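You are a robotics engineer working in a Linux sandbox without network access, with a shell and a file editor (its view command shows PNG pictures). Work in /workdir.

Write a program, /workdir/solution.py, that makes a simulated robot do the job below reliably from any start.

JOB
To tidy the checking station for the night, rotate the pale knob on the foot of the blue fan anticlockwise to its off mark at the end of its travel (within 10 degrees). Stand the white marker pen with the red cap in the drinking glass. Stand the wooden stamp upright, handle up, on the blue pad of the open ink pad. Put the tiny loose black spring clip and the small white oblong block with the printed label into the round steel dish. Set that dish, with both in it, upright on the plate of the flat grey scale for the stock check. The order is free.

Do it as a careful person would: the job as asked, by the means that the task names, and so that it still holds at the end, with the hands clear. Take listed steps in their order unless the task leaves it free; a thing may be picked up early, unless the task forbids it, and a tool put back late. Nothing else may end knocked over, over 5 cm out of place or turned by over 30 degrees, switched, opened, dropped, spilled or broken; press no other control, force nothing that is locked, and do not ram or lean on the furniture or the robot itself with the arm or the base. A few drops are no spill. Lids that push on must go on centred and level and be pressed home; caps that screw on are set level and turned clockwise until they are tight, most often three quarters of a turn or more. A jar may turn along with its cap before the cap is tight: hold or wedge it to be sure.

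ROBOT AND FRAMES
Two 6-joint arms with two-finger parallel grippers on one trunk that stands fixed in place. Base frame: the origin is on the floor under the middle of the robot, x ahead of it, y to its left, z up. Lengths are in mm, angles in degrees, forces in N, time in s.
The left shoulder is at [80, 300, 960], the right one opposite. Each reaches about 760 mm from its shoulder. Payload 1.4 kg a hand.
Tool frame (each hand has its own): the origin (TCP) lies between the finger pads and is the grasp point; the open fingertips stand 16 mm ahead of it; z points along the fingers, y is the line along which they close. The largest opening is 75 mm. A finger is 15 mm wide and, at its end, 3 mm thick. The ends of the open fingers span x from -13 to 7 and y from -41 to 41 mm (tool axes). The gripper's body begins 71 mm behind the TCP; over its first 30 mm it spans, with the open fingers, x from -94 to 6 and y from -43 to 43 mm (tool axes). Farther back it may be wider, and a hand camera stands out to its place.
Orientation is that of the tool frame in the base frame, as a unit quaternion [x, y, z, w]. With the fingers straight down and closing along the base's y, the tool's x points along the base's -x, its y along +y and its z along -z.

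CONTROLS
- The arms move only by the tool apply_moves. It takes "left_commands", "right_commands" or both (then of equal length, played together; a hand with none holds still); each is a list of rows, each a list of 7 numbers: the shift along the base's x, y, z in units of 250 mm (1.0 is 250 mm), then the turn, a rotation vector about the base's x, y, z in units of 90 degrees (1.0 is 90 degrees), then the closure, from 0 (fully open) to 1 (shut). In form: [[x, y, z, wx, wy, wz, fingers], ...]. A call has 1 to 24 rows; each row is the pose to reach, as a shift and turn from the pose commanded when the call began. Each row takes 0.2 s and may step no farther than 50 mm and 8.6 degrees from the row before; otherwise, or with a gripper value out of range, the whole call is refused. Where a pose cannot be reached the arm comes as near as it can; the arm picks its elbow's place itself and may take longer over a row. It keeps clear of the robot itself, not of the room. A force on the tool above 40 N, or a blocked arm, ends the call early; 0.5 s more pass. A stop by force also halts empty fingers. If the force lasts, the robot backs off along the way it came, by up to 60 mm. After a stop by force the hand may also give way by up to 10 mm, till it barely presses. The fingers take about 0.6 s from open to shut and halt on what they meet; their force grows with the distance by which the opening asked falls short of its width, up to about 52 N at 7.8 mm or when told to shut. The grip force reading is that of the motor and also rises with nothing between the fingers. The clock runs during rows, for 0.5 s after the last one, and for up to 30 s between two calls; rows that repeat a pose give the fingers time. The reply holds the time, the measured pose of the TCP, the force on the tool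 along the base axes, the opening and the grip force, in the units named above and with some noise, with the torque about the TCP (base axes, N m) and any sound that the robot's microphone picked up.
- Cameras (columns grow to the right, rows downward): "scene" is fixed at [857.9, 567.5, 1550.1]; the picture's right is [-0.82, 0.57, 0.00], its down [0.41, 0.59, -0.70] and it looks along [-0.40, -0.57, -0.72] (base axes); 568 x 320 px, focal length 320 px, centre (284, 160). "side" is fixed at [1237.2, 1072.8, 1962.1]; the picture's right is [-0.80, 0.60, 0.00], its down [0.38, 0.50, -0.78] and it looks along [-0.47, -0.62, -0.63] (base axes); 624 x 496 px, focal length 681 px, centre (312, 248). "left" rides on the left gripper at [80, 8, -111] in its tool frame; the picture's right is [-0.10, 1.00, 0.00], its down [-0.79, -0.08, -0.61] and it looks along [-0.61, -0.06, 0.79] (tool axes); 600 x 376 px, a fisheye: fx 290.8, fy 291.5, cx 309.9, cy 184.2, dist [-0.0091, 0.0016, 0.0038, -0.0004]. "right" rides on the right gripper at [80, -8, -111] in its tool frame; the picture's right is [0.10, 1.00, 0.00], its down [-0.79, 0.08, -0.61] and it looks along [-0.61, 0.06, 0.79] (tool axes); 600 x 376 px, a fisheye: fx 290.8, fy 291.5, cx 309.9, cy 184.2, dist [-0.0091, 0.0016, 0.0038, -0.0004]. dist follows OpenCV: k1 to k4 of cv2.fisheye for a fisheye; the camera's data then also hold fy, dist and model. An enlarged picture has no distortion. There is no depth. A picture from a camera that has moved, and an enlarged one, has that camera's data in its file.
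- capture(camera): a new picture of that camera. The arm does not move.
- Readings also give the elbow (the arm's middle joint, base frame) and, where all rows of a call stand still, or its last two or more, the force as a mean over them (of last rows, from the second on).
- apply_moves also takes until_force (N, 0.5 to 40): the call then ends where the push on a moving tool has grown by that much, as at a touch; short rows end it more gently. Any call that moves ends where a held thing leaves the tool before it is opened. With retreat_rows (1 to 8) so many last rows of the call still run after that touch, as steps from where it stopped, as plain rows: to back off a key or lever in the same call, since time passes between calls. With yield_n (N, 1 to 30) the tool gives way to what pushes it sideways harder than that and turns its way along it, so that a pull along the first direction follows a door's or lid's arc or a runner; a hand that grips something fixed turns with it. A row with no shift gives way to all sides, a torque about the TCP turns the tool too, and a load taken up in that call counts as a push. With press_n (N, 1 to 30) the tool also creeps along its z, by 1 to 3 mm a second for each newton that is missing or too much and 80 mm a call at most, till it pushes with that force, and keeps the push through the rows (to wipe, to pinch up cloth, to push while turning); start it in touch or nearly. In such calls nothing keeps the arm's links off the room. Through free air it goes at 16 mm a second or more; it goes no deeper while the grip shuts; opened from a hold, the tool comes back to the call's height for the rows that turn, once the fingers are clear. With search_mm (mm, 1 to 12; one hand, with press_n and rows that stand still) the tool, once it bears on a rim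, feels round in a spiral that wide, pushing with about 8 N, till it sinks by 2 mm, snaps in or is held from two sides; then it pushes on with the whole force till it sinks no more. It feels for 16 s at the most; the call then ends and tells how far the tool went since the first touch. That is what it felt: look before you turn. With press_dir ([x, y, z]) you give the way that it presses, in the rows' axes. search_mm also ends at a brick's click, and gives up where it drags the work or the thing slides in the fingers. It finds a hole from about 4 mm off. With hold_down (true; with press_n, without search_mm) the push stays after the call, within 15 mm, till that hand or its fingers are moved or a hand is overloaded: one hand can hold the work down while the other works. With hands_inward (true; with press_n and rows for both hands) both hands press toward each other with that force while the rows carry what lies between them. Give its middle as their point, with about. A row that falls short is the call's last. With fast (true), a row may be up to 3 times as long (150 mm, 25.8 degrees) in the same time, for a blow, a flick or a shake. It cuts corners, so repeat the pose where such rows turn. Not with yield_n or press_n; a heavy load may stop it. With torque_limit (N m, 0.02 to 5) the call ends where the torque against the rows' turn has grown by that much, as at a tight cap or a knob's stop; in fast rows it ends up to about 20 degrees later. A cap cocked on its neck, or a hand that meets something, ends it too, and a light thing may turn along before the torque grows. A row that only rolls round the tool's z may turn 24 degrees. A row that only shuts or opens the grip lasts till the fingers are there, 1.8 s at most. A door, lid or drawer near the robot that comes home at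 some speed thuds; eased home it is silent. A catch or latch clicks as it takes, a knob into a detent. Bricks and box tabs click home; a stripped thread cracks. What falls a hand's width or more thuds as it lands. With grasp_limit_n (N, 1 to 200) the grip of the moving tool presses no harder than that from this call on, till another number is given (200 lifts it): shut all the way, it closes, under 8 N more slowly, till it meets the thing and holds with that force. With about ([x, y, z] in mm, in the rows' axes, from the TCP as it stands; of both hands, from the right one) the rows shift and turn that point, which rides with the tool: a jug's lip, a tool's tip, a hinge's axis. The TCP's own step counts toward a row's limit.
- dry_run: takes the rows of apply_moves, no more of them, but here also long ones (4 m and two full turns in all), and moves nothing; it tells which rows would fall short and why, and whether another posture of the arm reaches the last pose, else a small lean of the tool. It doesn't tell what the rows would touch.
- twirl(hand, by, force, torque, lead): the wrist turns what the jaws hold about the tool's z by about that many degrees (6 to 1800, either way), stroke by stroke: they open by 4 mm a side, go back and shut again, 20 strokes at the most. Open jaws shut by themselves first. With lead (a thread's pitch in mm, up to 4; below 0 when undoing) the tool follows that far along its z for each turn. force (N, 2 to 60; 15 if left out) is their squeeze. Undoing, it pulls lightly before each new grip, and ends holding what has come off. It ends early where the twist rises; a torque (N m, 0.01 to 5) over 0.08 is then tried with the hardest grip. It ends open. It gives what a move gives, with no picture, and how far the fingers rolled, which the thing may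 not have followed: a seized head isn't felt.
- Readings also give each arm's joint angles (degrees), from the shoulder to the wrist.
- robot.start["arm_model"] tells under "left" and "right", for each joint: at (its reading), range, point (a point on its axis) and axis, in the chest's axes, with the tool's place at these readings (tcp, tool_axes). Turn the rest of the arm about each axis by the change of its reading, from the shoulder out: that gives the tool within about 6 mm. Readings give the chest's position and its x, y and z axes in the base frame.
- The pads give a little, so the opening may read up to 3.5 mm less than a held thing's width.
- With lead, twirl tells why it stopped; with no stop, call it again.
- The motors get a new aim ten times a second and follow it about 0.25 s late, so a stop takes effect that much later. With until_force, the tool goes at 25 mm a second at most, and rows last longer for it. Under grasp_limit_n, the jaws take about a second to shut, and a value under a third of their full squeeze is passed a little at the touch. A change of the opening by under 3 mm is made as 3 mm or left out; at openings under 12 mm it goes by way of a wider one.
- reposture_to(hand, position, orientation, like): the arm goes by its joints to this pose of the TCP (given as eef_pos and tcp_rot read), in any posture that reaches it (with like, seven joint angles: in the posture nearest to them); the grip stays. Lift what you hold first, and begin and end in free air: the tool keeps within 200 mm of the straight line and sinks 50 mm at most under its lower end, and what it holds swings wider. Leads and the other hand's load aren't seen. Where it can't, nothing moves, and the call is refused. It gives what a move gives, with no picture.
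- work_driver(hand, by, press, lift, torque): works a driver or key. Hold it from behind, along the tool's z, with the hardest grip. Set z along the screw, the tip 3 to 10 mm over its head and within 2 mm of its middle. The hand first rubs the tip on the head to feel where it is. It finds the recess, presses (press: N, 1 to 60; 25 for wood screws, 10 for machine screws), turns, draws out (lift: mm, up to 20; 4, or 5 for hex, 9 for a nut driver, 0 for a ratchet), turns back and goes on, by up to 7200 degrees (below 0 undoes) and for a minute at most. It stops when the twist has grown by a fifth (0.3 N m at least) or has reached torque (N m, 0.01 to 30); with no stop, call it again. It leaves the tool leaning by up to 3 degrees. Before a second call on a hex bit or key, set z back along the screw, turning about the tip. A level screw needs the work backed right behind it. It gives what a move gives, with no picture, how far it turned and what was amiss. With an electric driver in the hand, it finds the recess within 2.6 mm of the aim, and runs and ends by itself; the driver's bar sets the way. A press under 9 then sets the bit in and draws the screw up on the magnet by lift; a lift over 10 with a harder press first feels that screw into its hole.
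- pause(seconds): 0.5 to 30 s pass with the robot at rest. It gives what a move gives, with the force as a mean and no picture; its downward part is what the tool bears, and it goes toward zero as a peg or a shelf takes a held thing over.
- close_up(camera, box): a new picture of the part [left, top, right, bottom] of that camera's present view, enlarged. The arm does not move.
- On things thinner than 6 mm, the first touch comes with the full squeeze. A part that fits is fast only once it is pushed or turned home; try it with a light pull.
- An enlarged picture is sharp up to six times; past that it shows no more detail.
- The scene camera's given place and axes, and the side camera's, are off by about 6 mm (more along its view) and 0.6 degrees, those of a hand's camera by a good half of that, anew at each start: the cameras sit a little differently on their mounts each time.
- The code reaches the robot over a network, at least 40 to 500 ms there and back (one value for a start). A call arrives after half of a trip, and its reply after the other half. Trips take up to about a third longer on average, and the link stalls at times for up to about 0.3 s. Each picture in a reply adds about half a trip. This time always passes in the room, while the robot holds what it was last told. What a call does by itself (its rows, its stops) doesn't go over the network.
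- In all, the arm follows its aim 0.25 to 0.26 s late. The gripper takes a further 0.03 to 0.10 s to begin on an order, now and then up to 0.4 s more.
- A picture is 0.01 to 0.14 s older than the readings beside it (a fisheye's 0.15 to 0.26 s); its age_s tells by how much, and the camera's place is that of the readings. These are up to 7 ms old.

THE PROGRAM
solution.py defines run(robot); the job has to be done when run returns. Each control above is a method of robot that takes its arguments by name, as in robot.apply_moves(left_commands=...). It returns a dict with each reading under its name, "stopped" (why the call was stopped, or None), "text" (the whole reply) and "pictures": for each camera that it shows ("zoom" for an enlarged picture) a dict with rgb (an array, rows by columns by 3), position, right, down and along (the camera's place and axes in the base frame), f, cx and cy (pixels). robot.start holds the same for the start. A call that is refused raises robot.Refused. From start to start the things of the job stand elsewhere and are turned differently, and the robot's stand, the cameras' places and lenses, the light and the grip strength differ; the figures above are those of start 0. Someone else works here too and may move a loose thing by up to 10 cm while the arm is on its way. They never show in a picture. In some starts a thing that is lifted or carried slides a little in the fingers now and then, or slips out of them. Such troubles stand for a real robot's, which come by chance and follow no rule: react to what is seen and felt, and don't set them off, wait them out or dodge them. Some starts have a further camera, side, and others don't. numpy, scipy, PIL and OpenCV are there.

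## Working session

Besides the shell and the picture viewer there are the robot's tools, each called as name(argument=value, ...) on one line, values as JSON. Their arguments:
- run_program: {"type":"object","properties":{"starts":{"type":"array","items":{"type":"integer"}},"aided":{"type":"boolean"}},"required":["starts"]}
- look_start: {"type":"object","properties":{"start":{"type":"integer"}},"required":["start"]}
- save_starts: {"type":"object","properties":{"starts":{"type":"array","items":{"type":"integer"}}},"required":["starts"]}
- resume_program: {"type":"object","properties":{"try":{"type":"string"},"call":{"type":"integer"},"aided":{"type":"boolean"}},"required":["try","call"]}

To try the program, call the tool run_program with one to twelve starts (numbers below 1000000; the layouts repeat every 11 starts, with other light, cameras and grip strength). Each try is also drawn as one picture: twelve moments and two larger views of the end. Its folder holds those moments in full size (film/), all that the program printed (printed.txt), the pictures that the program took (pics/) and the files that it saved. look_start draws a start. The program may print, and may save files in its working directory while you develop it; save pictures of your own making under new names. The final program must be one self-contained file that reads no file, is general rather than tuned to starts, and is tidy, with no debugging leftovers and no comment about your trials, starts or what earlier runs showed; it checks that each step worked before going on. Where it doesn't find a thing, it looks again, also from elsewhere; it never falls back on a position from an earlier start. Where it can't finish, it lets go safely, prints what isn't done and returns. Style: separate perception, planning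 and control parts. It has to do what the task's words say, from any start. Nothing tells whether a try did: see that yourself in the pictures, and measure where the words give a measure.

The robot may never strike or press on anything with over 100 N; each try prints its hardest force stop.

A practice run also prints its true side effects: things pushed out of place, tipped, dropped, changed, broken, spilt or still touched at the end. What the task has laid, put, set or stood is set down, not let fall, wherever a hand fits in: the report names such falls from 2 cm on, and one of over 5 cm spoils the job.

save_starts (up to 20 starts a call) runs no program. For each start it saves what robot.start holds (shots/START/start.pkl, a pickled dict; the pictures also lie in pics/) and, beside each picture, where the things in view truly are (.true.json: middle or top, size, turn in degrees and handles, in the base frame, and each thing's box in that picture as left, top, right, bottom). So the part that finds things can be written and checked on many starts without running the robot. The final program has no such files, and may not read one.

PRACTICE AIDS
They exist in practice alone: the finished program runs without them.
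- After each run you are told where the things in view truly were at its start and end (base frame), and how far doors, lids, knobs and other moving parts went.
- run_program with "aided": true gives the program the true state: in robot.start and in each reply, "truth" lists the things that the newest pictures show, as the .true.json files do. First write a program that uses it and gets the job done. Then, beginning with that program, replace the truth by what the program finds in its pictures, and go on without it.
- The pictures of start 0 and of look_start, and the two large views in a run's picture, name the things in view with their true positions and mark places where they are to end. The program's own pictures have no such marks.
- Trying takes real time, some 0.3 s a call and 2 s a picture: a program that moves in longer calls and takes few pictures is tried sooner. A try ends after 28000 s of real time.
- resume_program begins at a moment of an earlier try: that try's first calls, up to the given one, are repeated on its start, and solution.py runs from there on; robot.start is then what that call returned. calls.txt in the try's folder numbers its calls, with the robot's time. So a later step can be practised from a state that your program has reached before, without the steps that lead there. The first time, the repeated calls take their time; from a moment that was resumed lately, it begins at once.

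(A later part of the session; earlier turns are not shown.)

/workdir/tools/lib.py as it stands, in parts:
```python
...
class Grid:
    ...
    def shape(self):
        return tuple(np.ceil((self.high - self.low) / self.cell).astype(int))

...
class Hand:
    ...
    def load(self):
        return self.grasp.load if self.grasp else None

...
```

```bash
cd /workdir && cat src/f_job.py
```

```text
# ======================================================================================================
# The job
# ======================================================================================================

STEPS = {KNOB: "turn the fan's knob to its off mark", DISH: "set the dish on the scale",
         CLIP: "put the clip in the dish", BLOCK: "put the block in the dish",
         STAMP: "stand the stamp on the ink pad", PEN: "stand the pen in the glass"}

# Places of the left hand, high over the bench, with its yaw, pitch and roll in degrees. The right hand mirrors them.
FIRST_TOUR = ((400, 300, 930, 0, -4, 0), (470, 380, 980, 0, 12, 50), (480, 240, 1000, -10, 30, 0),
              (450, 130, 970, 10, 12, -60), (400, 100, 960, -60, 20, 0))
SECOND_TOUR = ((330, 360, 960, 20, 0, 30), (540, 330, 990, 0, 35, -30), (520, 120, 990, -25, 25, 30),
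               (340, 170, 950, -30, 0, 0))


def around(point, size):
    return box_corners(point - size, point + size)


class Job:
    """Surveys the bench, does the steps one by one, and goes over them until a look finds all of them done."""

    PASSES, ATTEMPTS, TOURS = 4, 4, 4

    def __init__(self, robot):
        self.hands = {side: Hand(robot, side) for side in SIDES}
        self.cameras = Cameras(robot, self.hands)
        self.calibration = Calibration({side: hand.errors for side, hand in self.hands.items()})
        self.workplace = Workplace()
        self.things = self.workplace.things
        self.undone = dict.fromkeys(STEPS, "it was not begun")
        self.tours_left = self.TOURS
        self.stroke_heights = deque([0, -1.7, 1.7, -3.4, 3.4])
        self.handled = False

    # ---- Moving about ---------------------------------------------------------------------------------

    def obstacles(self, hand):
        carried = [hand.load.kind, *self.workplace.contents(hand.load.kind)] if hand.load else []
        return Obstacles(self.workplace.others(*carried), self.workplace.clutter)

    def go(self, hand, pose, opening=None):
        """Takes a hand to a pose, once the other one is out of the way."""
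        for other in self.hands.values():
            if other is not hand:
                self.fly(other, rest_pose(other))
        self.travel(hand, pose, opening)

    def travel(self, hand, pose, opening=None):
        legs = plan_route(hand, pose, self.obstacles(hand), max(hand.opening, opening or 0), hand.load)
        for leg in legs:
            hand.follow(leg, 25 if hand.load else 42, opening, rest=int(leg is legs[-1]))

    def fly(self, hand, pose):
        """Takes an empty hand to a pose high over the bench."""
        if np.linalg.norm((hand.pose - pose)[:3, 3]) < 30:
            return
        if self.workplace.clutter:
            self.travel(hand, pose, FULL_OPENING)
        else:
            hand.follow(swing(hand, hand.pose, pose, False)[0], 45)

    def park(self):
        for hand in self.hands.values():
            self.fly(hand, rest_pose(hand))

    # ---- Looking --------------------------------------------------------------------------------------

    def tour(self, stops):
        """Pictures of the whole bench: from both hands, high over it, and from the scene camera."""
        views = []
        self.park()
        for hand, outward in zip(self.hands.values(), (1, -1)):
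            for x, y, z, yaw, pitch, roll in stops:
                axes = tool_axes(outward * yaw * DEG, pitch * DEG, outward * roll * DEG)
                self.fly(hand, shift([x, outward * y, z]) @ axes)
                views.append(self.cameras.from_hand(hand))
            self.park()
        for x, y in itertools.product((400, 640), (-330, -90, 150, 390)):
            views += self.from_afar(np.array([x, y, BENCH + 20]), 130)
        return views

    def from_afar(self, point, reach):
        return self.cameras.enlarged(self.cameras.overview, around(point, np.array([reach, reach, min(reach, 40)])))

    def survey(self):
        """Learns the errors of arms and cameras, and finds the things."""
        views = self.tour(FIRST_TOUR)
        for side, hand in self.hands.items():
            own = [view for view in views if view.station.side == side]
            hand.errors.sightings = find_fingertips(own, hand.lens, hand.opening)
        self.calibration.add(views, (40, 12, 4))
        for side, balance in self.cameras.balances.items():
            balance.learn([view for view in views if view.station.side == side])
        self.workplace.survey(views)
        if self.workplace.missing:
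            views = self.survey_again(views)
        self.workplace.clutter = Clutter(views, self.things.values())

    def survey_again(self, earlier=()):
        self.tours_left -= 1
        views = self.tour((FIRST_TOUR, SECOND_TOUR)[self.tours_left % 2])
        self.calibration.add(views, (12, 4))
        views += earlier
        self.workplace.survey(views)
        return views

    def require(self, *kinds):
        """Makes sure that the places of some things are known."""
        if self.workplace.missing.intersection(kinds) and self.tours_left:
            self.survey_again()
        for kind in kinds:
            if kind in self.workplace.missing:
                raise Trouble(f"the {kind.name} is nowhere to be seen")

    def glance(self, hand, thing):
        """New pictures from a hand where it is: a whole one, and an enlarged one of a thing."""
        view = self.cameras.from_hand(hand)
        self.calibration.add([view], (6, 3))
        return [view, *self.cameras.enlarged(view, around(thing.middle, thing.kind.radius + 12))]

    def look_at(self, hand, thing, earlier=()):
        """Pictures of a thing from near by, and not from the places of earlier ones."""
        obstacles, places = self.obstacles(hand), [view.place for view in earlier]
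        for looker in sorted(self.hands.values(), key=lambda other: other is not hand):
            pose = plan_look(looker, thing, obstacles, places)
            if pose is not None:
                self.go(looker, pose, FULL_OPENING)
                return self.glance(looker, thing)
        raise Trouble(f"there is no place to look at the {thing.kind.name} from")

    def nearest_hand(self, thing):
        return min(self.hands.values(), key=lambda hand: np.linalg.norm(thing.middle - hand.chain.points[0]))

    def locate(self, hand, kind):
        """Finds out from near by where a thing is now: where it was, or somewhere around there."""
        for _ in range(2):
            views = self.look_at(hand, self.things[kind])
            thing = self.workplace.match(kind, views)
            if thing.quality < 0.75:
                views += self.look_at(hand, self.things[kind], views)
                thing = self.workplace.match(kind, views)
            if self.workplace.accept(thing):
                return
            if not self.workplace.search_near(kind, views + self.from_afar(self.things[kind].middle, 150)):
                break
        self.workplace.missing.add(kind)
        raise Trouble(f"the {kind.name} is not where it was")

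    # ---- The knob -------------------------------------------------------------------------------------

    def switch_off_fan(self):
        self.require(FAN)
        hand, seat = self.nearest_hand(self.things[FAN]), Thing(KNOB, self.things[FAN].pose @ KNOB_SEAT)
        before = np.inf
        for pushes_left in (3, 2, 1, 0):
            views = self.look_at(hand, seat)
            views += self.look_at(hand, seat, views)
            knob, setting = read_knob(self.things[FAN], views)
            self.things[FAN].pose = moved(self.things[FAN].pose, knob.place - seat.place)
            seat.pose = self.things[FAN].pose @ KNOB_SEAT
            if abs(setting) < 5 * DEG:
                return
            if setting > before - 10 * DEG:
                self.stroke_heights.rotate(-1)
            if pushes_left:
                self.push_knob(hand, knob, setting)
            before = setting
        raise Trouble(f"the knob stays {setting / DEG:.0f} degrees from the mark")

    def push_knob(self, hand, knob, setting):
        stroke, cost = plan_stroke(hand, knob, setting, self.obstacles(hand))
        if cost == np.inf:
            raise Trouble("the knob is out of reach")
        self.handled = True
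        self.go(hand, stroke.standby, 0.0)
        views = best_views(knob, self.glance(hand, knob))
        across = 3 * np.array([np.r_[unit(np.cross(knob.middle - hand.pose[:3, 3], Z)), 0, 0, 0], np.r_[Z, 0, 0, 0]])
        correction = fit(knob, views, (), (5, 3, 2), across).place - knob.place
        stroke.frame = moved(stroke.frame, correction + self.stroke_heights[0] * Z)
        hand.way_out = stroke.standby
        push_round(hand, stroke)
        hand.way_out = None

    # ---- Moving things --------------------------------------------------------------------------------

    def bring_home(self, kind):
        """Takes a thing to where it belongs, unless it is there, and looks whether it is there in the end."""
        self.require(kind, HOMES[kind])
        hand = self.nearest_hand(self.things[kind])
        if not self.workplace.is_placed(kind):
            hand = self.plan_transfer(kind, self.hands.values())[0]
            self.locate(hand, HOMES[kind])
            self.locate(hand, kind)
        if not self.workplace.is_placed(kind):
            hand, grasp = self.plan_transfer(kind, self.hands.values(), hand)
            self.handled = True
            self.pick_up(hand, grasp)
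            self.deliver(hand)
        self.locate(hand, kind)
        if not self.workplace.is_placed(kind):
            raise Trouble(f"the {kind.name} is not in its place")

    def plan_transfer(self, kind, hands, favoured=None):
        thing, home = self.things[kind], self.things[HOMES[kind]]
        plans = [(hand, *plan_transfer(hand, thing, home, self.obstacles(hand))) for hand in hands]
        hand, grasp, _ = min(plans, key=lambda plan: plan[2] - 0.7 * (plan[0] is favoured))
        if grasp is None:
            self.locate(self.nearest_hand(thing), kind)
            raise Trouble(f"there is no way to bring the {kind.name} to the {home.kind.name}")
        return hand, grasp

    def pick_up(self, hand, grasp):
        kind, handling = grasp.load.kind, HANDLING[grasp.load.kind]
        self.go(hand, moved(grasp.pose, grasp.approach), grasp.opening)
        hand.way_out = hand.pose
        for share in (0.4, 0):
            self.aim(hand, grasp)
            hand.line(moved(grasp.pose, share * grasp.approach), 12 if share else 7)
            miss = hand.settle(moved(grasp.pose, share * grasp.approach))
        if miss > 5:
            raise Trouble(f"the fingers do not get round the {kind.name}")
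        grasp.load.pose = moved(grasp.load.pose, (inverse(hand.pose) @ grasp.pose)[:3, 3] * (1, 0, 1))
        hand.grasp = grasp
        hand.fingers(0.0, handling.force)
        if not hand.holds(grasp.width):
            hand.grasp = None
            hand.fingers(grasp.opening)
            raise Trouble(f"the fingers missed the {kind.name}")
        hand.force, hand.way_out = handling.weight * Z, None
        lifted = moved(grasp.pose, 30 * Z + 0.4 * grasp.approach * (1, 1, 0))
        hand.line(lifted, 10)
        hand.settle(lifted, 3)
        self.check_load(hand)

    def aim(self, hand, grasp):
        """Corrects a grasp by a look from where the hand is."""
        before = self.things[grasp.load.kind]
        thing = fit(before, best_views(before, self.glance(hand, before)), self.workplace.others(before.kind))
        if self.workplace.accept(thing):
            grasp.pose, grasp.origin = thing.pose @ inverse(before.pose) @ grasp.pose, thing.pose
        elif thing.exposure > 0.6:
            raise Trouble(f"the {thing.kind.name} is no longer where it was")

    def check_load(self, hand):
        """Feels and looks whether a hand still holds its load, and notes how that sits in the fingers."""
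        load = hand.load
        if not hand.holds(hand.grasp.width):
            raise Trouble(f"the {load.kind.name} has slipped")
        if load.kind is not CLIP:
            held = Thing(load.kind, hand.pose @ load.pose)
            views = self.glance(hand, held) + self.from_afar(held.middle, load.kind.radius + 30)
            seen = fit_load(load, views[0].station.pose @ inverse(hand.errors.mount()), views)
            if seen.quality > 0.5:
                hand.grasp.load = seen

    def deliver(self, hand):
        """Carries a load over its home, checks both once more from there, and sets it down."""
        release = self.plan_release(hand)
        for _ in range(4):
            self.go(hand, moved(release.pose, release.approach))
            self.check_load(hand)
            self.check_home(hand)
            earlier, release = release, self.plan_release(hand, release)
            if pose_gap(earlier.pose, release.pose) < 40 and self.set_down(hand, release):
                return
        raise Trouble(f"the {hand.load.kind.name} does not come to rest in its place")

    def check_home(self, hand):
        kind = HOMES[hand.load.kind]
        views = self.glance(hand, self.things[kind]) + self.from_afar(self.things[kind].middle, 150)
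        held = Thing(hand.load.kind, hand.pose @ hand.load.pose)
        self.workplace.note(held)
        home = self.workplace.match(kind, views)
        if not self.workplace.accept(home) and home.exposure > 0.8 and home.quality < 0.6 * kind.proof:
            raise Trouble(f"the {kind.name} is not where the {held.kind.name} was to go")

    def plan_release(self, hand, earlier=None):
        home = self.things[HOMES[hand.load.kind]]
        release = plan_release(hand, hand.grasp, home, self.obstacles(hand), earlier)
        if release is None:
            raise Trouble(f"there is no way to set the {hand.load.kind.name} down")
        return release

    def set_down(self, hand, release, anyway=False):
        """Lowers a load until it rests. Lets go of it if that is at about the right height, and says whether."""
        above, grasp = moved(release.pose, release.approach), hand.grasp
        hand.line(above, 15)
        hand.settle(above, 2)
        hand.way_out = above
        rests = -22 < hand.lower(release.pose, 45 if anyway else 32) < 18 or anyway
        if rests:
            hand.relax()
            self.workplace.note(Thing(grasp.load.kind, release.pose @ grasp.load.pose))
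            hand.grasp = None
            hand.fingers(grasp.width + RELEASE_PLAY, steps=3)
            above = moved(release.pose, 45 * unit(Z - 0.5 * release.pose[:3, 2]))
        else:
            hand.force = HANDLING[grasp.load.kind].weight * Z
        hand.line(above, 10)
        hand.way_out = None
        return rests

    def recover(self, hand):
        """After trouble: draws a hand clear, and puts back what it still holds."""
        hand.resume()
        grasp, way_out, hand.way_out = hand.grasp, hand.way_out, None
        if grasp and hand.opening < 0.9:
            carried = (hand.pose @ grasp.load.pose - grasp.origin)[:3, 3]
            self.workplace.note(Thing(grasp.load.kind, moved(grasp.origin, carried * (1, 1, 0))))
            hand.grasp = None
        hand.force = HANDLING[grasp.load.kind].weight * Z if hand.grasp else np.zeros(3)
        if way_out is not None:
            hand.line(way_out, 10)
        if hand.grasp:
            back = Release(grasp.origin @ inverse(hand.load.pose), 25 * Z, 0.0)
            self.travel(hand, moved(back.pose, back.approach))
            self.set_down(hand, back, anyway=True)

    # ---- The whole ------------------------------------------------------------------------------------

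    def attempt(self, step):
        try:
            for hand in self.hands.values():
                self.recover(hand)
            if step is KNOB:
                self.switch_off_fan()
            else:
                self.bring_home(step)
        except Exception as trouble:
            self.undone[step] = str(trouble)
            return False
        self.undone.pop(step, None)
        return True

    def work(self):
        self.survey()
        for _ in range(self.PASSES):
            self.handled = False
            steps = list(STEPS)
            if clip_goes_first(self.hands.values(), self.workplace):
                steps.insert(steps.index(DISH), CLIP)
            for step in steps:
                for _ in range(self.ATTEMPTS):
                    if self.attempt(step):
                        break
            if not self.handled:
                break

    def finish(self):
        """Leaves both hands empty and clear of the bench, and tells what is not done."""
        for hand in self.hands.values():
            for _ in range(2):
                    self.recover(hand)
                    self.fly(hand, rest_pose(hand))
        for step, reason in self.undone.items():
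            print(f"Not done: {STEPS[step]} ({reason}).")


def run(robot):
    job = Job(robot)
    try:
        job.work()
    except Exception as trouble:
        print(f"The work was broken off: {trouble}.")
    job.finish()
```

```bash
cd /workdir && cat src/e_control.py; cat dev/trace.py
```

```text
# ======================================================================================================
# Control
# ======================================================================================================

class Hand:
    """Moves one soft arm through true joint angles, making up for its errors, its friction and its load."""

    FRICTION = np.radians([0.2, 0.15, 0.09, 0.2, 0.28, 0.28])
    GEAR_LOSS = np.radians([0.058, 0.058, 0.058, 0.14, 0.14, 0.14])
    STIFFNESS = np.array([80.0, 80.0, 80.0, 10.0, 10.0, 10.0])
    JOINT_STEP = np.radians([7, 7, 8, 8, 8, 9])

    def __init__(self, robot, side):
        self.robot, self.side = robot, side
        self.nominal = Chain(robot.start["arm_model"][side], np.array(robot.start["chest position"]))
        self.drift, self.read_joints = np.zeros(6), None
        self.take(robot.start)
        self.lens = inverse(self.read_pose) @ camera_pose(robot.start["pictures"][side])
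        self.errors = ArmErrors(self.nominal, self.lens)
        self.chain = self.errors.chain
        self.body = Body(self.chain, self.lens)
        self.command = self.read_pose
        self.closure = 0.0
        self.force = np.zeros(3)
        self.grasp = None
        self.way_out = None
        self.stopped = False

    def take(self, reply):
        self.read_pose = shift(reply[self.side + "_eef_pos"])
        self.read_pose[:3, :3] = Rotation.from_quat(reply[self.side + "_tcp_rot"]).as_matrix()
        joints = self.nominal.solve(self.read_pose)[0]
        if self.read_joints is not None:
            self.drift = np.clip(self.drift + (joints - self.read_joints) / (0.15 * DEG), -1, 1)
        self.read_joints = joints
        self.opening = reply[self.side + "_width"]

    @property
    def joints(self):
        return self.read_joints + self.errors.deviation(self.read_joints, self.drift)

    @property
    def pose(self):
        return self.chain.forward(self.joints)

    @property
    def load(self):
        return self.grasp.load if self.grasp else None

    def solve(self, poses):
        """True joint angles for tool poses, and the room to the limits, which hold for the angles as read."""
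        joints, room = self.chain.solve(poses)
        read = joints - self.errors.deviation(self.chain.SQUARE, 0.0)
        limits = self.chain.limits
        to_limits = np.minimum(read - limits[:, 0], limits[:, 1] - read).min(-1)
        return joints, np.minimum(np.minimum(room + 2 * DEG, to_limits), (read[..., 2] - 24 * DEG) / 2)

    def leads(self, joints):
        """How much farther the joints have to be aimed: to bear the load, and to overcome friction."""
        point = apply(self.chain.forward(joints), (self.load.middle if self.load else PAD_SPOT)[None])[..., 0, :]
        work, weight = self.force @ self.chain.jacobian(joints, point)[..., :3, :] / 1000, self.nominal.weight(joints)
        return (work - 0.015 * weight) / self.STIFFNESS, self.FRICTION + self.GEAR_LOSS * np.abs(work - weight)

    def send(self, aims, closures=None, **options):
        """Plays rows that aim the motors at the given joint angles."""
        poses = self.nominal.forward(np.clip(aims, self.chain.limits[:, 0] + 0.5 * DEG, self.chain.limits[:, 1] - 0.5 * DEG))
        closures = np.full(len(poses), self.closure) if closures is None else closures
        rows, last = [], self.command
        for pose, closure in zip(poses, closures):
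            size = max(np.linalg.norm(pose[:3, 3] - last[:3, 3]) / 48, np.linalg.norm(rotation_between(last, pose)) / (8.3 * DEG))
            rows.extend((step, closure) for step in between(last, pose, np.linspace(0, 1, int(size) + 2)[1:]))
            last = pose
        for first in range(0, len(rows), 24):
            part = rows[first:first + 24]
            commands = [[*map(float, (pose[:3, 3] - self.command[:3, 3]) / 250),
                         *map(float, rotation_between(self.command, pose) / (np.pi / 2)), float(closure)]
                        for pose, closure in part]
            reply = self.robot.apply_moves(**{self.side + "_commands": commands}, **options)
            self.take(reply)
            self.command, self.closure = part[-1]
            if reply["stopped"]:
                self.command, self.stopped = self.read_pose, True
                raise Trouble(f"the {self.side} arm was stopped ({reply['stopped']})")

    def paced(self, path, speed):
        """The rows of a way through joint angles that starts and ends gently and keeps under a speed (mm a row)."""
        poses = self.chain.forward(path)
        lengths = np.max([np.linalg.norm(np.diff(poses[:, :3, 3], axis=0), axis=-1) / speed,
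                          np.linalg.norm(rotation_between(poses[:-1], poses[1:]), axis=-1) / (min(speed / 4, 8) * DEG),
                          np.abs(np.diff(path, axis=0) / self.JOINT_STEP).max(-1)], 0)
        marks = np.r_[0, np.cumsum(lengths + 1e-9)]
        count = int(marks[-1]) + 4
        pace = np.minimum(np.minimum(np.arange(1, count + 1) / 2, np.arange(count, 0, -1) / 5), 1)
        along = np.cumsum(pace) / pace.sum() * marks[-1]
        return np.transpose([np.interp(along, marks, column) for column in path.T])

    def follow(self, path, speed=40.0, opening=None, rest=1):
        """Goes through a row of true joint angles, from where the arm is; the fingers move on the way."""
        rows = self.paced(np.vstack([self.joints, path]), speed)
        drift, drifts = self.drift, []
        for step in np.diff(np.vstack([self.joints, rows]), axis=0):
            drift = np.clip(drift + step / (0.1 * DEG), -1, 1)
            drifts.append(drift)
        load, friction = self.leads(rows)
        aims = rows - self.errors.deviation(rows, np.array(drifts)) + load + friction * drifts
        if opening is not None:
            self.closure = 1 - opening / FULL_OPENING
        self.send(np.vstack([aims] + [aims[-1]] * rest))
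        self.drift = drift

    def line(self, target, speed=20.0, **options):
        """Goes straight to a tool pose."""
        joints, room = self.solve(between(self.pose, target, np.linspace(0, 1, 13)[1:]))
        if room.min() < -3 * DEG:
            raise Trouble(f"the {self.side} arm cannot reach that far")
        self.follow(joints, speed, **options)

    def creep(self, target, ways):
        """Takes a short step to a tool pose, with each joint kept leaning on its friction in a given way."""
        goal = self.solve(target)[0]
        load, friction = self.leads(goal)
        self.send(np.tile(goal - self.errors.deviation(goal, ways) + load + friction * ways, (2, 1)))

    def settle(self, target, tolerance=1.4, tries=4):
        """Nudges the tool toward a place that friction has left it short of. Returns the distance that remains."""
        for _ in range(tries):
            short = (target - self.pose)[:3, 3]
            if np.linalg.norm(short) < tolerance:
                break
            self.send(np.tile(self.nominal.solve(moved(self.command, np.clip(0.9 * short, -3, 3)))[0], (2, 1)))
        return np.linalg.norm((target - self.pose)[:3, 3])

    def lower(self, target, deepest):
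        """Goes down toward a pose and past it, until the tool or its load rests. Returns the height left over it."""
        height = self.pose[2, 3] - target[2, 3]
        while height > -deepest:
            height = max(height - 20, 8) if height > 9 else height - 6
            aim, before = moved(target, height * Z), self.pose[2, 3]
            if height < 0:
                self.force = np.zeros(3)
            self.line(aim, 8)
            lag = self.pose[2, 3] - aim[2, 3]
            if lag > 12 or (lag > 6 and before - self.pose[2, 3] < 1.5):
                break
            if height == 8 and lag < 5:
                self.settle(aim, 2, 3)
        return self.pose[2, 3] - target[2, 3]

    def relax(self):
        """Stops pushing, where the arm is."""
        self.force = np.zeros(3)
        self.send(np.tile(self.read_joints, (2, 1)))

    def wait(self):
        self.take(self.robot.pause(seconds=0.5))

    def resume(self):
        """After a stop, gives the motors a known aim again: where the arm is."""
        if self.stopped:
            reply = self.robot.pause(seconds=0.5)
            self.take(reply)
            self.command, self.stopped = self.read_pose, False
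            self.take(self.robot.reposture_to(hand=self.side, position=reply[self.side + "_eef_pos"],
                                              orientation=reply[self.side + "_tcp_rot"],
                                              like=reply[self.side + "_joint angles"]))

    def fingers(self, opening, force=None, steps=1):
        """Opens or shuts the fingers with the arm at rest."""
        closure = 1 - opening / FULL_OPENING
        closures = np.r_[np.linspace(1 - self.opening / FULL_OPENING, closure, steps + 1)[1:], closure]
        options = {"grasp_limit_n": force} if force else {}
        self.send(np.tile(self.nominal.solve(self.command)[0], (len(closures), 1)), closures.clip(0, 1), **options)

    def holds(self, width):
        """Whether the shut fingers have something of about a width between them."""
        return max(width - 7, 0.9) < self.opening < width + 6


class Cameras:
    """Takes pictures, with the robot's own body masked out of them."""

    def __init__(self, robot, hands):
        self.robot, self.hands = robot, hands
        self.balances = {side: Balance() for side in (None, *SIDES)}
        read = camera_pose(robot.start["pictures"]["scene"])
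        self.overview = self.view(robot.start["pictures"]["scene"], Station(read, read.copy()))

    def view(self, picture, station):
        view = View(picture, station, self.balances[station.side])
        for hand in self.hands.values():
            own = view.station.side == hand.side
            tool = view.station.pose @ inverse(hand.errors.mount()) if own else hand.pose
            hulls = [apply(tool, np.vstack(pair)) for slices in gripper_slices(hand.opening) for pair in zip(slices, slices[1:])]
            view.hide_hulls(hulls, (1.5 if hand.errors.sightings else 5) if own else 8)
            if not own:
                view.hide_balls(*hand.body.bulk(hand.joints))
        return view

    def from_hand(self, hand):
        for _ in range(3):
            picture = self.robot.capture(camera=hand.side)["pictures"][hand.side]
            if np.linalg.norm(picture["position"] - (hand.read_pose @ hand.lens)[:3, 3]) < 1.8:
                break
            hand.wait()
        station = Station(camera_pose(picture), None, hand.side, hand.read_joints, hand.drift)
        station.pose = hand.errors.camera(station)[0]
        return self.view(picture, station)

    def enlarged(self, view, points):
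        """A new, enlarged picture of the part of a view that holds some points, in a list that is empty if none does."""
        pixels = view.project(points)
        low, high = np.clip([pixels.min(0), pixels.max(0)], 0, view.size).round().astype(int)
        if np.min(high - low) < 16:
            return []
        reply = self.robot.close_up(camera=view.station.side or "scene", box=[*map(int, low), *map(int, high)])
        return [self.view(reply["pictures"]["zoom"], view.station)]


def push_round(hand, stroke):
    """Creeps along a stroke's track until that ends or the fingers are held up, and draws back.

    The aim is trimmed on the way to the knob. A soft arm sinks where it is held up, so it is aimed higher by its lag
    until the knob's top is under the fingers.
    """
    first, last = Stroke.TRACK[[0, -1], 0]
    ways = np.sign(hand.solve(stroke.pose(Stroke.RIM))[0] - hand.solve(stroke.standby)[0])
    trim, lift = np.zeros(3), 0.0
    for along in np.r_[np.linspace(first, Stroke.RIM, 15)[1:], np.linspace(Stroke.RIM, last, 17)[1:]]:
        hand.creep(moved(stroke.pose(along), trim + lift * Z), ways)
        miss = stroke.miss(hand.pose, along)
        lag = -miss @ stroke.frame[:3, 0]
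        if along <= Stroke.RIM:
            trim -= 0.6 * miss
        elif lag > 8:
            break
        else:
            lift = np.clip(1.5 * lag, 0, 3.5) * (along - lag < -10)
    hand.line(stroke.standby, 8)
import pickle, time, traceback, inspect, os
np.set_printoptions(precision=1, suppress=True, linewidth=200)
LOG = open("log.txt", "w")
STATE = {"t": 0, "n": 0, "truth": {}, "cap": 1300}
class Cap(BaseException): pass
def log(*a): print(f"[{STATE['n']} {STATE['t']:.0f}s]", *a, file=LOG, flush=True)
class Recorder:
    def __init__(self, robot):
        self.robot, self.start, self.Refused = robot, robot.start, robot.Refused
    def __getattr__(self, name):
        def call(**k):
            if STATE["t"] > STATE["cap"]: raise Cap()
            r = getattr(self.robot, name)(**k)
            STATE["n"] += 1; STATE["t"] = r.get("time_s", STATE["t"])
            if "right_contact_force" in r: STATE["reply"] = r
            for t in r.get("truth") or []: STATE["truth"][t["name"] + (" top" if "top" in t else "")] = t
            extra = [l for l in r["text"].split("\n") if any(w in l.lower() for w in ("sound", "heard", "click", "thud", "short", "stopped"))]
            if r.get("stopped") or extra or name == "reposture_to": log("  REPLY", name, r.get("stopped"), extra)
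            return r
        return call
def wrap_method(cls, name, show):
    old = getattr(cls, name) if inspect.isclass(cls) else cls[name]
    def new(*a, **k):
        t0 = time.process_time()
        try:
            r = old(*a, **k)
        except Trouble as e:
            if not hasattr(e, "told"): e.told = log("  TROUBLE in", name, e)
            raise
        except Exception as e:
            if not hasattr(e, "told"): e.told = log("  ERROR", traceback.format_exc()); print("ERROR", repr(e)[:200])
            raise
        text = show(r, *a, **k)
        if text: log(name, text, f"cpu {time.process_time() - t0:.1f}" if time.process_time() - t0 > 3 else "")
        return r
    setattr(cls, name, new) if inspect.isclass(cls) else cls.__setitem__(name, new)
TRUE = {'scale':'check scale','dish':'steel parts dish','ink pad':'ink pad top','glass':'tumbler','block':'LED driver','pen':'marker pen','stamp':'rubber stamp','clip':'spare clip','knob':'desk fan speed dial'}
def true(t):
    e = STATE["truth"].get(TRUE.get(t.kind.name))
    return f" true {np.array(e.get('centre', e.get('top')))}" if e else ""
def brief(t): return f"{t.kind.name} {t.middle} yaw {np.degrees(yaw_of(t.pose)):.0f} tilt {np.degrees(t.tilt):.0f} q{t.quality:.2f} e{t.exposure:.1f} v{len(t.views)}"
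def tool(hand, pose):
    j, room = hand.solve(pose)
    return f"{hand.side[0]} {pose[:3, 3].round()} p{np.degrees(np.arccos(np.clip(-pose[2, 2], -1, 1))):.0f} j5 {np.degrees(j[4]) - 90:.0f} j6 {np.degrees(j[5]):.0f} r{np.degrees(room):.0f}"
def pack(v): return dict(png=cv2.imencode(".png", v.rgb)[1], clear=np.packbits(v.clear > .5), focal=v.focal, centre=v.centre, bend=v.bend, pose=v.station.pose, offset=v.balance.offset, side=v.station.side)
def snap(label, thing, before=None, views=None, **more):
    others = JOB.workplace.others(thing.kind) if label not in ("load", "knob", "standby") else []
    label = f"fit_{STATE['n']:03d}_{label}_{thing.kind.name.replace(' ', '')}"
    pickle.dump(dict(kind=thing.kind.name, pose=thing.pose, before=(before or thing).pose, others=[(o.kind.name, o.pose) for o in others], truth=dict(STATE["truth"]),
                     views=[pack(v) for v in views or thing.views], **more), open(label + ".pkl", "wb"))
    for k, v in enumerate(thing.views[:3]):
        c = thing.middle; ray = unit(c - v.place); r = unit(np.cross(ray, Z)); d = np.cross(ray, r); half = thing.kind.radius * 1.2 + 12
        g = np.linspace(-half, half, 300); P = c + g[None, :, None] * r + g[:, None, None] * d
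        im = cv2.remap(np.ascontiguousarray(v.rgb[..., ::-1]), v.project(P).astype(np.float32), None, cv2.INTER_CUBIC)
        if v.shows(apply(thing.pose, thing.kind.corners)):
            P, N, off, ev, share, pixel = sightlines(thing, v, others, 2.0)
            q = P - v.place; q = q * (np.linalg.norm(c - v.place) / (q @ ray))[:, None] + v.place - c
            good = ev[:, np.abs(off) < 1.2 + pixel / 2].max(1) > .5 if len(P) else []
            for p, ok in zip(np.c_[q @ r, q @ d] / half * 149.5 + 149.5, good):
                cv2.circle(im, tuple(int(x) for x in np.clip(p, -999, 9999) * 16), 12, (0, 255, 0) if ok else (0, 0, 255), -1, cv2.LINE_AA, 4)
        cv2.putText(im, f"{label[4:]} {thing.quality:.2f}", (2, 296), 0, 0.45, (0, 255, 255), 1)
        cv2.imwrite(f"{label}_{k}.jpg", im)
    return brief(thing) + (f" moved {thing.middle - before.middle} {np.degrees(np.linalg.norm(rotation_between(before.pose, thing.pose))):.1f}d" if before else "") + true(thing)
G = globals()
_fit = fit
def fit(thing, *a, **k):
    r = _fit(thing, *a, **k)
    caller = inspect.currentframe().f_back.f_code.co_name
    if caller in ("aim", "push_knob"): log(caller, snap({"aim": "aim"}.get(caller, "standby"), r, thing))
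    return r
def pickled_world():
    pickle.dump((JOB.robot_start, {s: h.errors.values for s, h in JOB.hands.items()}, [(t.kind.name, t.pose) for t in JOB.things.values()], JOB.workplace.clutter.away), open(f"world_{STATE['n']:03d}.pkl", "wb"))
wrap_method(Workplace, "survey", lambda r, w, v: "; ".join(f"{t.kind.name} {t.place[:2].round()} {t.quality:.2f}" for t in w.things.values()) + f" missing {[k.name for k in w.missing]}"
            + (pickle.dump([pack(x) for x in v], open(f"survey_{STATE['n']:03d}.pkl", "wb")) or "" if w.missing else ""))
wrap_method(Workplace, "match", lambda r, w, k, v: snap("match", r, w.things[k], v))
wrap_method(Workplace, "search_near", lambda r, w, k, v: f"{r} " + snap("search", w.things[k], None, v))
wrap_method(G, "read_knob", lambda r, f, v: snap("knob", r[0]) + f" setting {np.degrees(r[1]):.1f} true {STATE['truth'].get('desk fan speed dial', {}).get('now')}")
wrap_method(G, "fit_load", lambda r, load, t, v: snap("load", Thing(r.kind, t @ r.pose, r.quality, r.views), Thing(r.kind, t @ load.pose), tool=t) + f" in tool {r.middle - load.middle} {np.degrees(rotation_between(load.pose, r.pose))}")
wrap_method(G, "plan_stroke", lambda r, h, *a: f"cost {r[1]:.1f} way {np.degrees(yaw_of(r[0].frame)):.0f} yaw {np.degrees(np.arctan2(r[0].axes[1, 2], r[0].axes[0, 2])):.0f} " + tool(h, r[0].standby))
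wrap_method(G, "plan_transfer", lambda r, h, t, *a: f"{t.kind.name} " + (f"{r[0].cost:.1f} of {r[1]:.1f} {tool(h, r[0].pose)}" if r[0] else h.side + " none"))
wrap_method(Job, "plan_release", lambda r, j, h, *a: f"{r.cost:.1f} {tool(h, r.pose)}")
wrap_method(G, "plan_route", lambda r, h, e, *a: f"{len(r)} legs to {tool(h, e)}")
wrap_method(Hand, "settle", lambda r, h, t, *a: f"{(h.pose - t)[:3, 3]}")
wrap_method(Hand, "line", lambda r, h, t, *a, **k: f"{t[:3, 3]} miss {(h.pose - t)[:3, 3]}")
wrap_method(Hand, "lower", lambda r, h, t, *a: f"rests at {r:.1f} off {(h.pose - t)[:3, 3]}")
wrap_method(Hand, "fingers", lambda r, h, o, *a, **k: f"asked {o:.0f} got {h.opening} force {STATE['reply'][h.side + '_grasp_force']}")
wrap_method(Stroke, "miss", lambda r, s, p, a: f"{a:.0f} at {apply(inverse(s.frame) @ p, s.CORNER[None])[0]} miss {r} felt {STATE['reply']['right_contact_force']} knob {STATE['truth'].get('desk fan speed dial', {}).get('now')}")
for name in ("recover", "switch_off_fan", "bring_home", "locate", "pick_up", "deliver"): wrap_method(Job, name, lambda *a: "")
wrap_method(Job, "attempt", lambda r, j, s: f"==== {s.name} {r}" + ("" if r else (print(f"{STATE['t']:.0f}s {s.name}: {j.undone[s]}") or pickled_world() or "")))
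def support(C, station):
    count = 0
    for views, rays in C.ties.items():
        if station in (views[0].station, views[1].station):
            here, there = (C.bench_spots(v.station, r)[0] for v, r in zip(views, rays)); count += np.sum(np.linalg.norm(here - there, axis=-1) < 1.0)
    return count
wrap_method(Job, "survey", lambda r, j: "; ".join(f"{s} sightings {len(h.errors.sightings)} mount {h.errors.values[18:21]} {np.degrees(h.errors.values[21:24])}" for s, h in j.hands.items()))
_add = Calibration.add
def add(c, views, searches):
    before = views[0].station.pose.copy(); _add(c, views, searches); s = views[0].station
    if s.side: log("calib", (s.pose - before)[:3, 3], "support", support(c, s), "model", (c.errors[s.side].camera(s)[0] - s.pose)[:3, 3])
Calibration.add = add
_send = Hand.send
SENDS = []
def send(h, aims, *a, **k):
    before = h.read_joints; _send(h, aims, *a, **k)
    SENDS.append(dict(n=STATE["n"], side=h.side, aims=np.array(aims), before=before, after=h.read_joints, force=h.force.copy(), caller=inspect.currentframe().f_back.f_code.co_name))
Hand.send = send
def extra(job): pass
def run(robot):
    global JOB
    JOB = Job(Recorder(robot)); JOB.robot_start = {k: ({c: {a: b for a, b in p.items() if a != "rgb"} for c, p in v.items()} if k == "pictures" else v) for k, v in robot.start.items()}
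    pickle.dump(JOB.robot_start, open('start.pkl', 'wb'))
    try:
        JOB.work(); extra(JOB); JOB.finish()
    except Cap:
        print("TIME CAP")
    except Exception:
        log(traceback.format_exc()); print("CRASH", traceback.format_exc()[-300:])
    pickle.dump(SENDS, open("sends.pkl", "wb"))
    log("end", [k.name for k in JOB.undone])
```

```bash
cd /workdir && grep -E "match (clip|dish|block)|search_near|====|TROUBLE|plan_release|lower" runs/019_start121/log.txt | cut -c1-210; echo; grep -E "match (clip|dish|block)|search_near|====|TROUBLE|plan_release|lower" runs/019_start129/log.txt | cut -c1-210 | head -40
```

```text
[83 162s] attempt ==== knob True cpu 5.9
[90 181s] match dish [ 442.9 -230.4  802. ] yaw -0 tilt 0 q0.92 e0.9 v1 moved [1.1 0.  0. ] 0.0d true [ 439. -225.  781.] 
[93 186s] match clip [663.  39. 767.] yaw -35 tilt 0 q0.89 e1.4 v1 moved [ 1.1 -0.9  0. ] 0.2d true [652.  50. 767.] 
[105 208s] plan_release 0.2 l [ 421. -214.  791.] p45 j5 11 j6 13 r17 
[110 215s] match dish [ 443.2 -230.7  802. ] yaw -0 tilt 0 q0.83 e1.4 v2 moved [ 0.4 -0.3  0. ] 0.0d true [ 439. -225.  781.] 
[110 215s] plan_release 0.2 l [ 422. -214.  791.] p45 j5 11 j6 13 r17 
[117 230s] lower rests at 0.0 off [ 2.9 -4.   0. ] 
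[124 241s] match clip [ 432.7 -223.   780.5] yaw -38 tilt 0 q0.97 e1.4 v1 moved [ 3.7 -6.4  0. ] 2.4d true [ 427. -216.  781.] 
[124 241s] attempt ==== clip True cpu 8.4
[130 260s] match dish [ 443.2 -231.6  802. ] yaw -0 tilt 0 q0.92 e0.9 v1 moved [-0.  -0.8  0. ] 0.0d true [ 439. -225.  781.] 
[149 296s] plan_release 0.0 l [450.  26. 814.] p21 j5 9 j6 91 r27 
[157 303s] plan_release 0.1 l [451.  23. 814.] p21 j5 10 j6 92 r27 
[164 319s] lower rests at -2.2 off [-2.2  0.7 -2.2] 
[170 327s] match dish [511.   -9.8 820. ] yaw 19 tilt 0 q0.88 e0.9 v1 moved [-2.8  0.5  0. ] 0.0d true [502.  -1. 799.] 
[170 327s] attempt ==== dish True cpu 31.6
[174 338s] match clip [498.9  -3.2 798.5] yaw -18 tilt 0 q0.92 e1.4 v1 moved [0.3 2.6 0. ] 0.8d true [488.   5. 799.] 
[174 338s] attempt ==== clip True 
[177 345s] match dish [511.7  -8.8 820. ] yaw 19 tilt 0 q0.93 e0.9 v1 moved [0.8 0.9 0. ] 0.0d true [502.  -1. 799.] 
[180 350s] match block [ 605.2 -191.5  771.5] yaw 88 tilt 0 q0.91 e1.3 v1 moved [ 1.  -2.4  0. ] 0.4d true [ 600. -180.  771.] 
[202 384s] plan_release 3.1 r [494.   5. 808.] p40 j5 26 j6 35 r29 
[211 397s] match dish [511.6  -9.7 820. ] yaw 19 tilt 0 q0.85 e1.2 v2 moved [-0.2 -0.9  0. ] 0.0d true [502.  -1. 799.] 
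[211 397s] plan_release 3.2 r [493.   4. 808.] p41 j5 27 j6 34 r30 
[215 410s] lower rests at 15.6 off [ 3.3  3.8 15.6] 
[221 418s] match block [501.5   8.4 803. ] yaw 4 tilt 0 q0.85 e1.2 v1 moved [4.1 3.9 0. ] 3.7d true [492.  17. 803.] 
[221 418s] attempt ==== block True cpu 17.1
[248 471s] plan_release 0.2 l [475. 177. 835.] p20 j5 -12 j6 -34 r34 
[257 484s] plan_release 0.3 l [474. 177. 835.] p20 j5 -10 j6 -33 r35 
[262 500s] lower rests at 0.6 off [ 0.3 -0.5  0.6] 
[271 513s] attempt ==== stamp True cpu 27.6
[290 547s] plan_release 0.3 l [591. 289. 875.] p75 j5 -69 j6 -42 r21 
[299 560s] plan_release 0.3 l [592. 290. 874.] p76 j5 -69 j6 -42 r20 
[307 581s] lower rests at 4.3 off [ 0.9 -0.   4.3] 
[318 602s] attempt ==== pen True cpu 20.4
[330 631s] attempt ==== knob True cpu 3.7
[334 639s] match dish [514.1 -10.5 820. ] yaw 19 tilt 0 q0.85 e0.9 v1 moved [ 2.5 -0.8  0. ] 0.0d true [502.  -1. 799.] 
[334 639s] attempt ==== dish True 
[337 646s] match clip [499.1  -4.4 798.5] yaw 165 tilt 0 q0.48 e0.4 v1 moved [-2.8 -0.4  0. ] 177.1d true [482. -35. 799.] 
[340 654s] match clip [498.7  -9.  798.5] yaw 1 tilt 0 q0.29 e1.8 v2 moved [-3.3 -5.   0. ] 19.4d true [482. -35. 799.] 
[341 654s] search_near True clip [445.3 142.5 781. ] yaw 89 tilt 0 q0.74 e0.6 v2 true [482. -35. 799.] cpu 4.2
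[344 664s] match clip [431.  141.2 781. ] yaw -89 tilt 180 q0.38 e1.4 v1 moved [-14.3  -1.3   0. ] 180.0d true [482. -35. 799.] 
[348 673s] match clip [447.1 139.1 781. ] yaw 90 tilt 180 q0.50 e2.8 v2 moved [ 1.8 -3.4 -0. ] 180.0d true [482. -35. 799.] 
[349 673s] search_near True clip [447.  -21.4 796.6] yaw 101 tilt 83 q0.77 e0.3 v1 true [482. -35. 799.] cpu 14.1
[349 673s]   TROUBLE in locate the clip is not where it was
[349 673s] attempt ==== clip False cpu 26.0
[377 731s]   TROUBLE in bring_home the clip is nowhere to be seen
[377 731s] attempt ==== clip False cpu 47.8
[407 811s]   TROUBLE in bring_home the clip is nowhere to be seen
[407 811s] attempt ==== clip False cpu 51.9
[436 915s] match clip [710.4 517.3 767. ] yaw 80 tilt 0 q0.58 e1.4 v1 moved [-11.   -5.4  -0. ] 180.0d true [482. -35. 799.] 
[441 928s] match clip [715.1 523.8 767. ] yaw 81 tilt 180 q0.31 e2.8 v2 moved [-6.3  1.2  0. ] 157.3d true [482. -35. 799.] 
[442 928s] search_near False clip [721.4 522.6 767. ] yaw -122 tilt 180 q0.70 e0.8 v3 true [482. -35. 799.] cpu 4.3
[442 928s]   TROUBLE in locate the clip is not where it was
[442 928s] attempt ==== clip False cpu 60.6
[447 945s] match block [502.    8.9 803. ] yaw 4 tilt 0 q0.81 e1.2 v1 moved [-2.   1.4  0. ] 0.0d true [492.  17. 803.] 
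[447 945s] attempt ==== block True 
[453 957s] attempt ==== stamp True cpu 4.8
[459 971s] attempt ==== pen True cpu 6.1

[120 195s] attempt ==== knob True cpu 14.3
[126 214s] match dish [ 403.  -283.4  802. ] yaw 0 tilt 0 q0.85 e0.9 v1 moved [3.4 1.4 0. ] 0.0d true [ 416. -281.  781.] 
[129 218s] match clip [591.8  -5.  767. ] yaw -33 tilt 0 q0.94 e1.4 v1 moved [1.3 0.8 0. ] 0.8d true [602.   0. 767.] 
[139 240s] plan_release 0.5 l [ 379. -265.  795.] p47 j5 17 j6 17 r12 
[144 246s] match dish [ 402.6 -283.3  802. ] yaw 0 tilt 0 q0.84 e1.3 v2 moved [-0.4  0.1  0. ] 0.0d true [ 416. -281.  781.] 
[144 246s] plan_release 0.5 l [ 378. -264.  795.] p47 j5 17 j6 17 r12 
[156 265s] lower rests at -0.8 off [ 2.  -4.6 -0.8] 
[168 280s] match clip [ 388.3 -271.5  784.3] yaw -39 tilt 12 q0.80 e1.4 v1 moved [ 0.9 -3.3  0. ] 1.2d true [ 401. -274.  781.] 
[168 280s] attempt ==== clip True cpu 14.5
[176 310s] match dish [ 402.1 -284.2  802. ] yaw 0 tilt 0 q0.93 e0.9 v1 moved [-0.5 -1.   0. ] 0.0d true [ 416. -281.  781.] 
[190 343s] plan_release 0.0 r [ 390. -101.  812.] p21 j5 -12 j6 -96 r22 
[198 350s] plan_release 0.1 r [385. -99. 812.] p21 j5 -12 j6 -94 r25 
[209 368s] lower rests at -1.7 off [-2.6 -1.3 -1.7] 
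[215 376s] match dish [435.2 -55.7 820. ] yaw 28 tilt 0 q0.86 e0.9 v1 moved [-3.  -2.3  0. ] 0.0d true [448. -51. 799.] 
[215 376s] attempt ==== dish True cpu 38.7
[218 380s] match clip [419.5 -56.7 802.3] yaw -14 tilt 12 q0.94 e1.5 v1 moved [ 2.5 -4.7  0. ] 3.5d true [431. -52. 799.] 
[218 380s] attempt ==== clip True 
[221 391s] match dish [435.6 -54.8 820. ] yaw 28 tilt 0 q0.90 e0.9 v1 moved [0.4 0.9 0. ] 0.0d true [448. -51. 799.] 
[224 395s] match block [ 535.5 -235.   771.5] yaw 89 tilt 0 q0.94 e1.3 v1 moved [0.2 0.1 0. ] 0.2d true [ 550. -230.  771.] 
[242 427s] plan_release 2.6 r [413. -52. 809.] p35 j5 34 j6 81 r34 
[252 443s] match dish [437.  -54.4 820. ] yaw 28 tilt 0 q0.80 e1.2 v2 moved [1.4 0.3 0. ] 0.0d true [448. -51. 799.] 
[252 443s] plan_release 2.8 r [413. -51. 815.] p33 j5 32 j6 80 r33 
[256 456s] lower rests at 14.9 off [ 2.3  0.2 14.9] 
[262 463s] match block [427.5 -54.5 803. ] yaw -40 tilt 0 q0.74 e1.2 v1 moved [10.5 -0.   0. ] 0.0d true [431. -50. 817.] 
[265 468s] match block [418.3 -46.9 803. ] yaw -40 tilt 0 q0.56 e2.4 v2 moved [1.2 7.6 0. ] 0.3d true [431. -50. 817.] 
[265 468s] attempt ==== block True cpu 31.3
[288 524s] plan_release 0.2 l [502. 261. 841.] p13 j5 -12 j6 63 r20 
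[295 530s] plan_release 0.3 l [504. 261. 841.] p14 j5 -13 j6 61 r18 
[300 544s] lower rests at -1.4 off [-0.6 -0.9 -1.4] 
[309 556s] attempt ==== stamp True cpu 37.1
[327 590s] plan_release 0.0 l [630. 167. 874.] p76 j5 15 j6 5 r41 
[336 603s] plan_release 0.1 l [632. 166. 874.] p75 j5 16 j6 4 r42 
[345 624s] lower rests at -0.4 off [ 3.3 -0.5 -0.4] 
[358 646s] attempt ==== pen True cpu 23.4
[366 663s] attempt ==== knob True cpu 3.3
[369 668s] match dish [435.9 -55.2 820. ] yaw 28 tilt 0 q0.88 e0.9 v1 moved [-1.1 -0.8  0. ] 0.0d true [448. -51. 799.] 
[369 668s] attempt ==== dish True 
[372 672s] match clip [424.2 -60.4 802.3] yaw -44 tilt 12 q0.58 e0.4 v1 moved [ 3.9 -4.2  0. ] 29.5d true [432. -52. 799.] 
[375 679s] match clip [418.6 -56.9 802.3] yaw -51 tilt 12 q0.41 e0.8 v2 moved [-1.7 -0.7  0. ] 37.1d true [432. -52. 799.] 
[376 679s] search_near True clip [ 284.1 -201.9  767. ] yaw 96 tilt 0 q0.79 e0.6 v1 true [432. -52. 799.] 
```

```bash
cd /workdir && ls runs/019_start121 | grep -E "fit_(33[4-9]|34)" | head -30; cat > /tmp/v1.py <<'E'
import sys,pickle,cv2,numpy as np
d=pickle.load(open(sys.argv[1],'rb'))
ims=[cv2.imdecode(v['png'],-1)[...,::-1] for v in d['views']]
ims=[cv2.resize(i,(int(i.shape[1]*300/i.shape[0]),300)) for i in ims]
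W=1400;rows=[];cur=[];w=0
for i in ims:
    if w+i.shape[1]>W: rows.append(cur);cur=[];w=0
    cur.append(i);w+=i.shape[1]
rows.append(cur)
out=np.vstack([np.pad(np.hstack(r),((0,0),(0,W-sum(i.shape[1] for i in r)),(0,0))) for r in rows])
cv2.imwrite('v/v1.png',out)
E
python /tmp/v1.py runs/019_start121/fit_341_search_clip.pkl
```

```text
fit_334_match_dish.pkl
fit_334_match_dish_0.jpg
fit_337_match_clip.pkl
fit_337_match_clip_0.jpg
fit_340_match_clip.pkl
fit_340_match_clip_0.jpg
fit_340_match_clip_1.jpg
fit_341_search_clip.pkl
fit_341_search_clip_0.jpg
fit_341_search_clip_1.jpg
fit_344_match_clip.pkl
fit_344_match_clip_0.jpg
fit_348_match_clip.pkl
fit_348_match_clip_0.jpg
fit_348_match_clip_1.jpg
fit_349_search_clip.pkl
fit_349_search_clip_0.jpg
```

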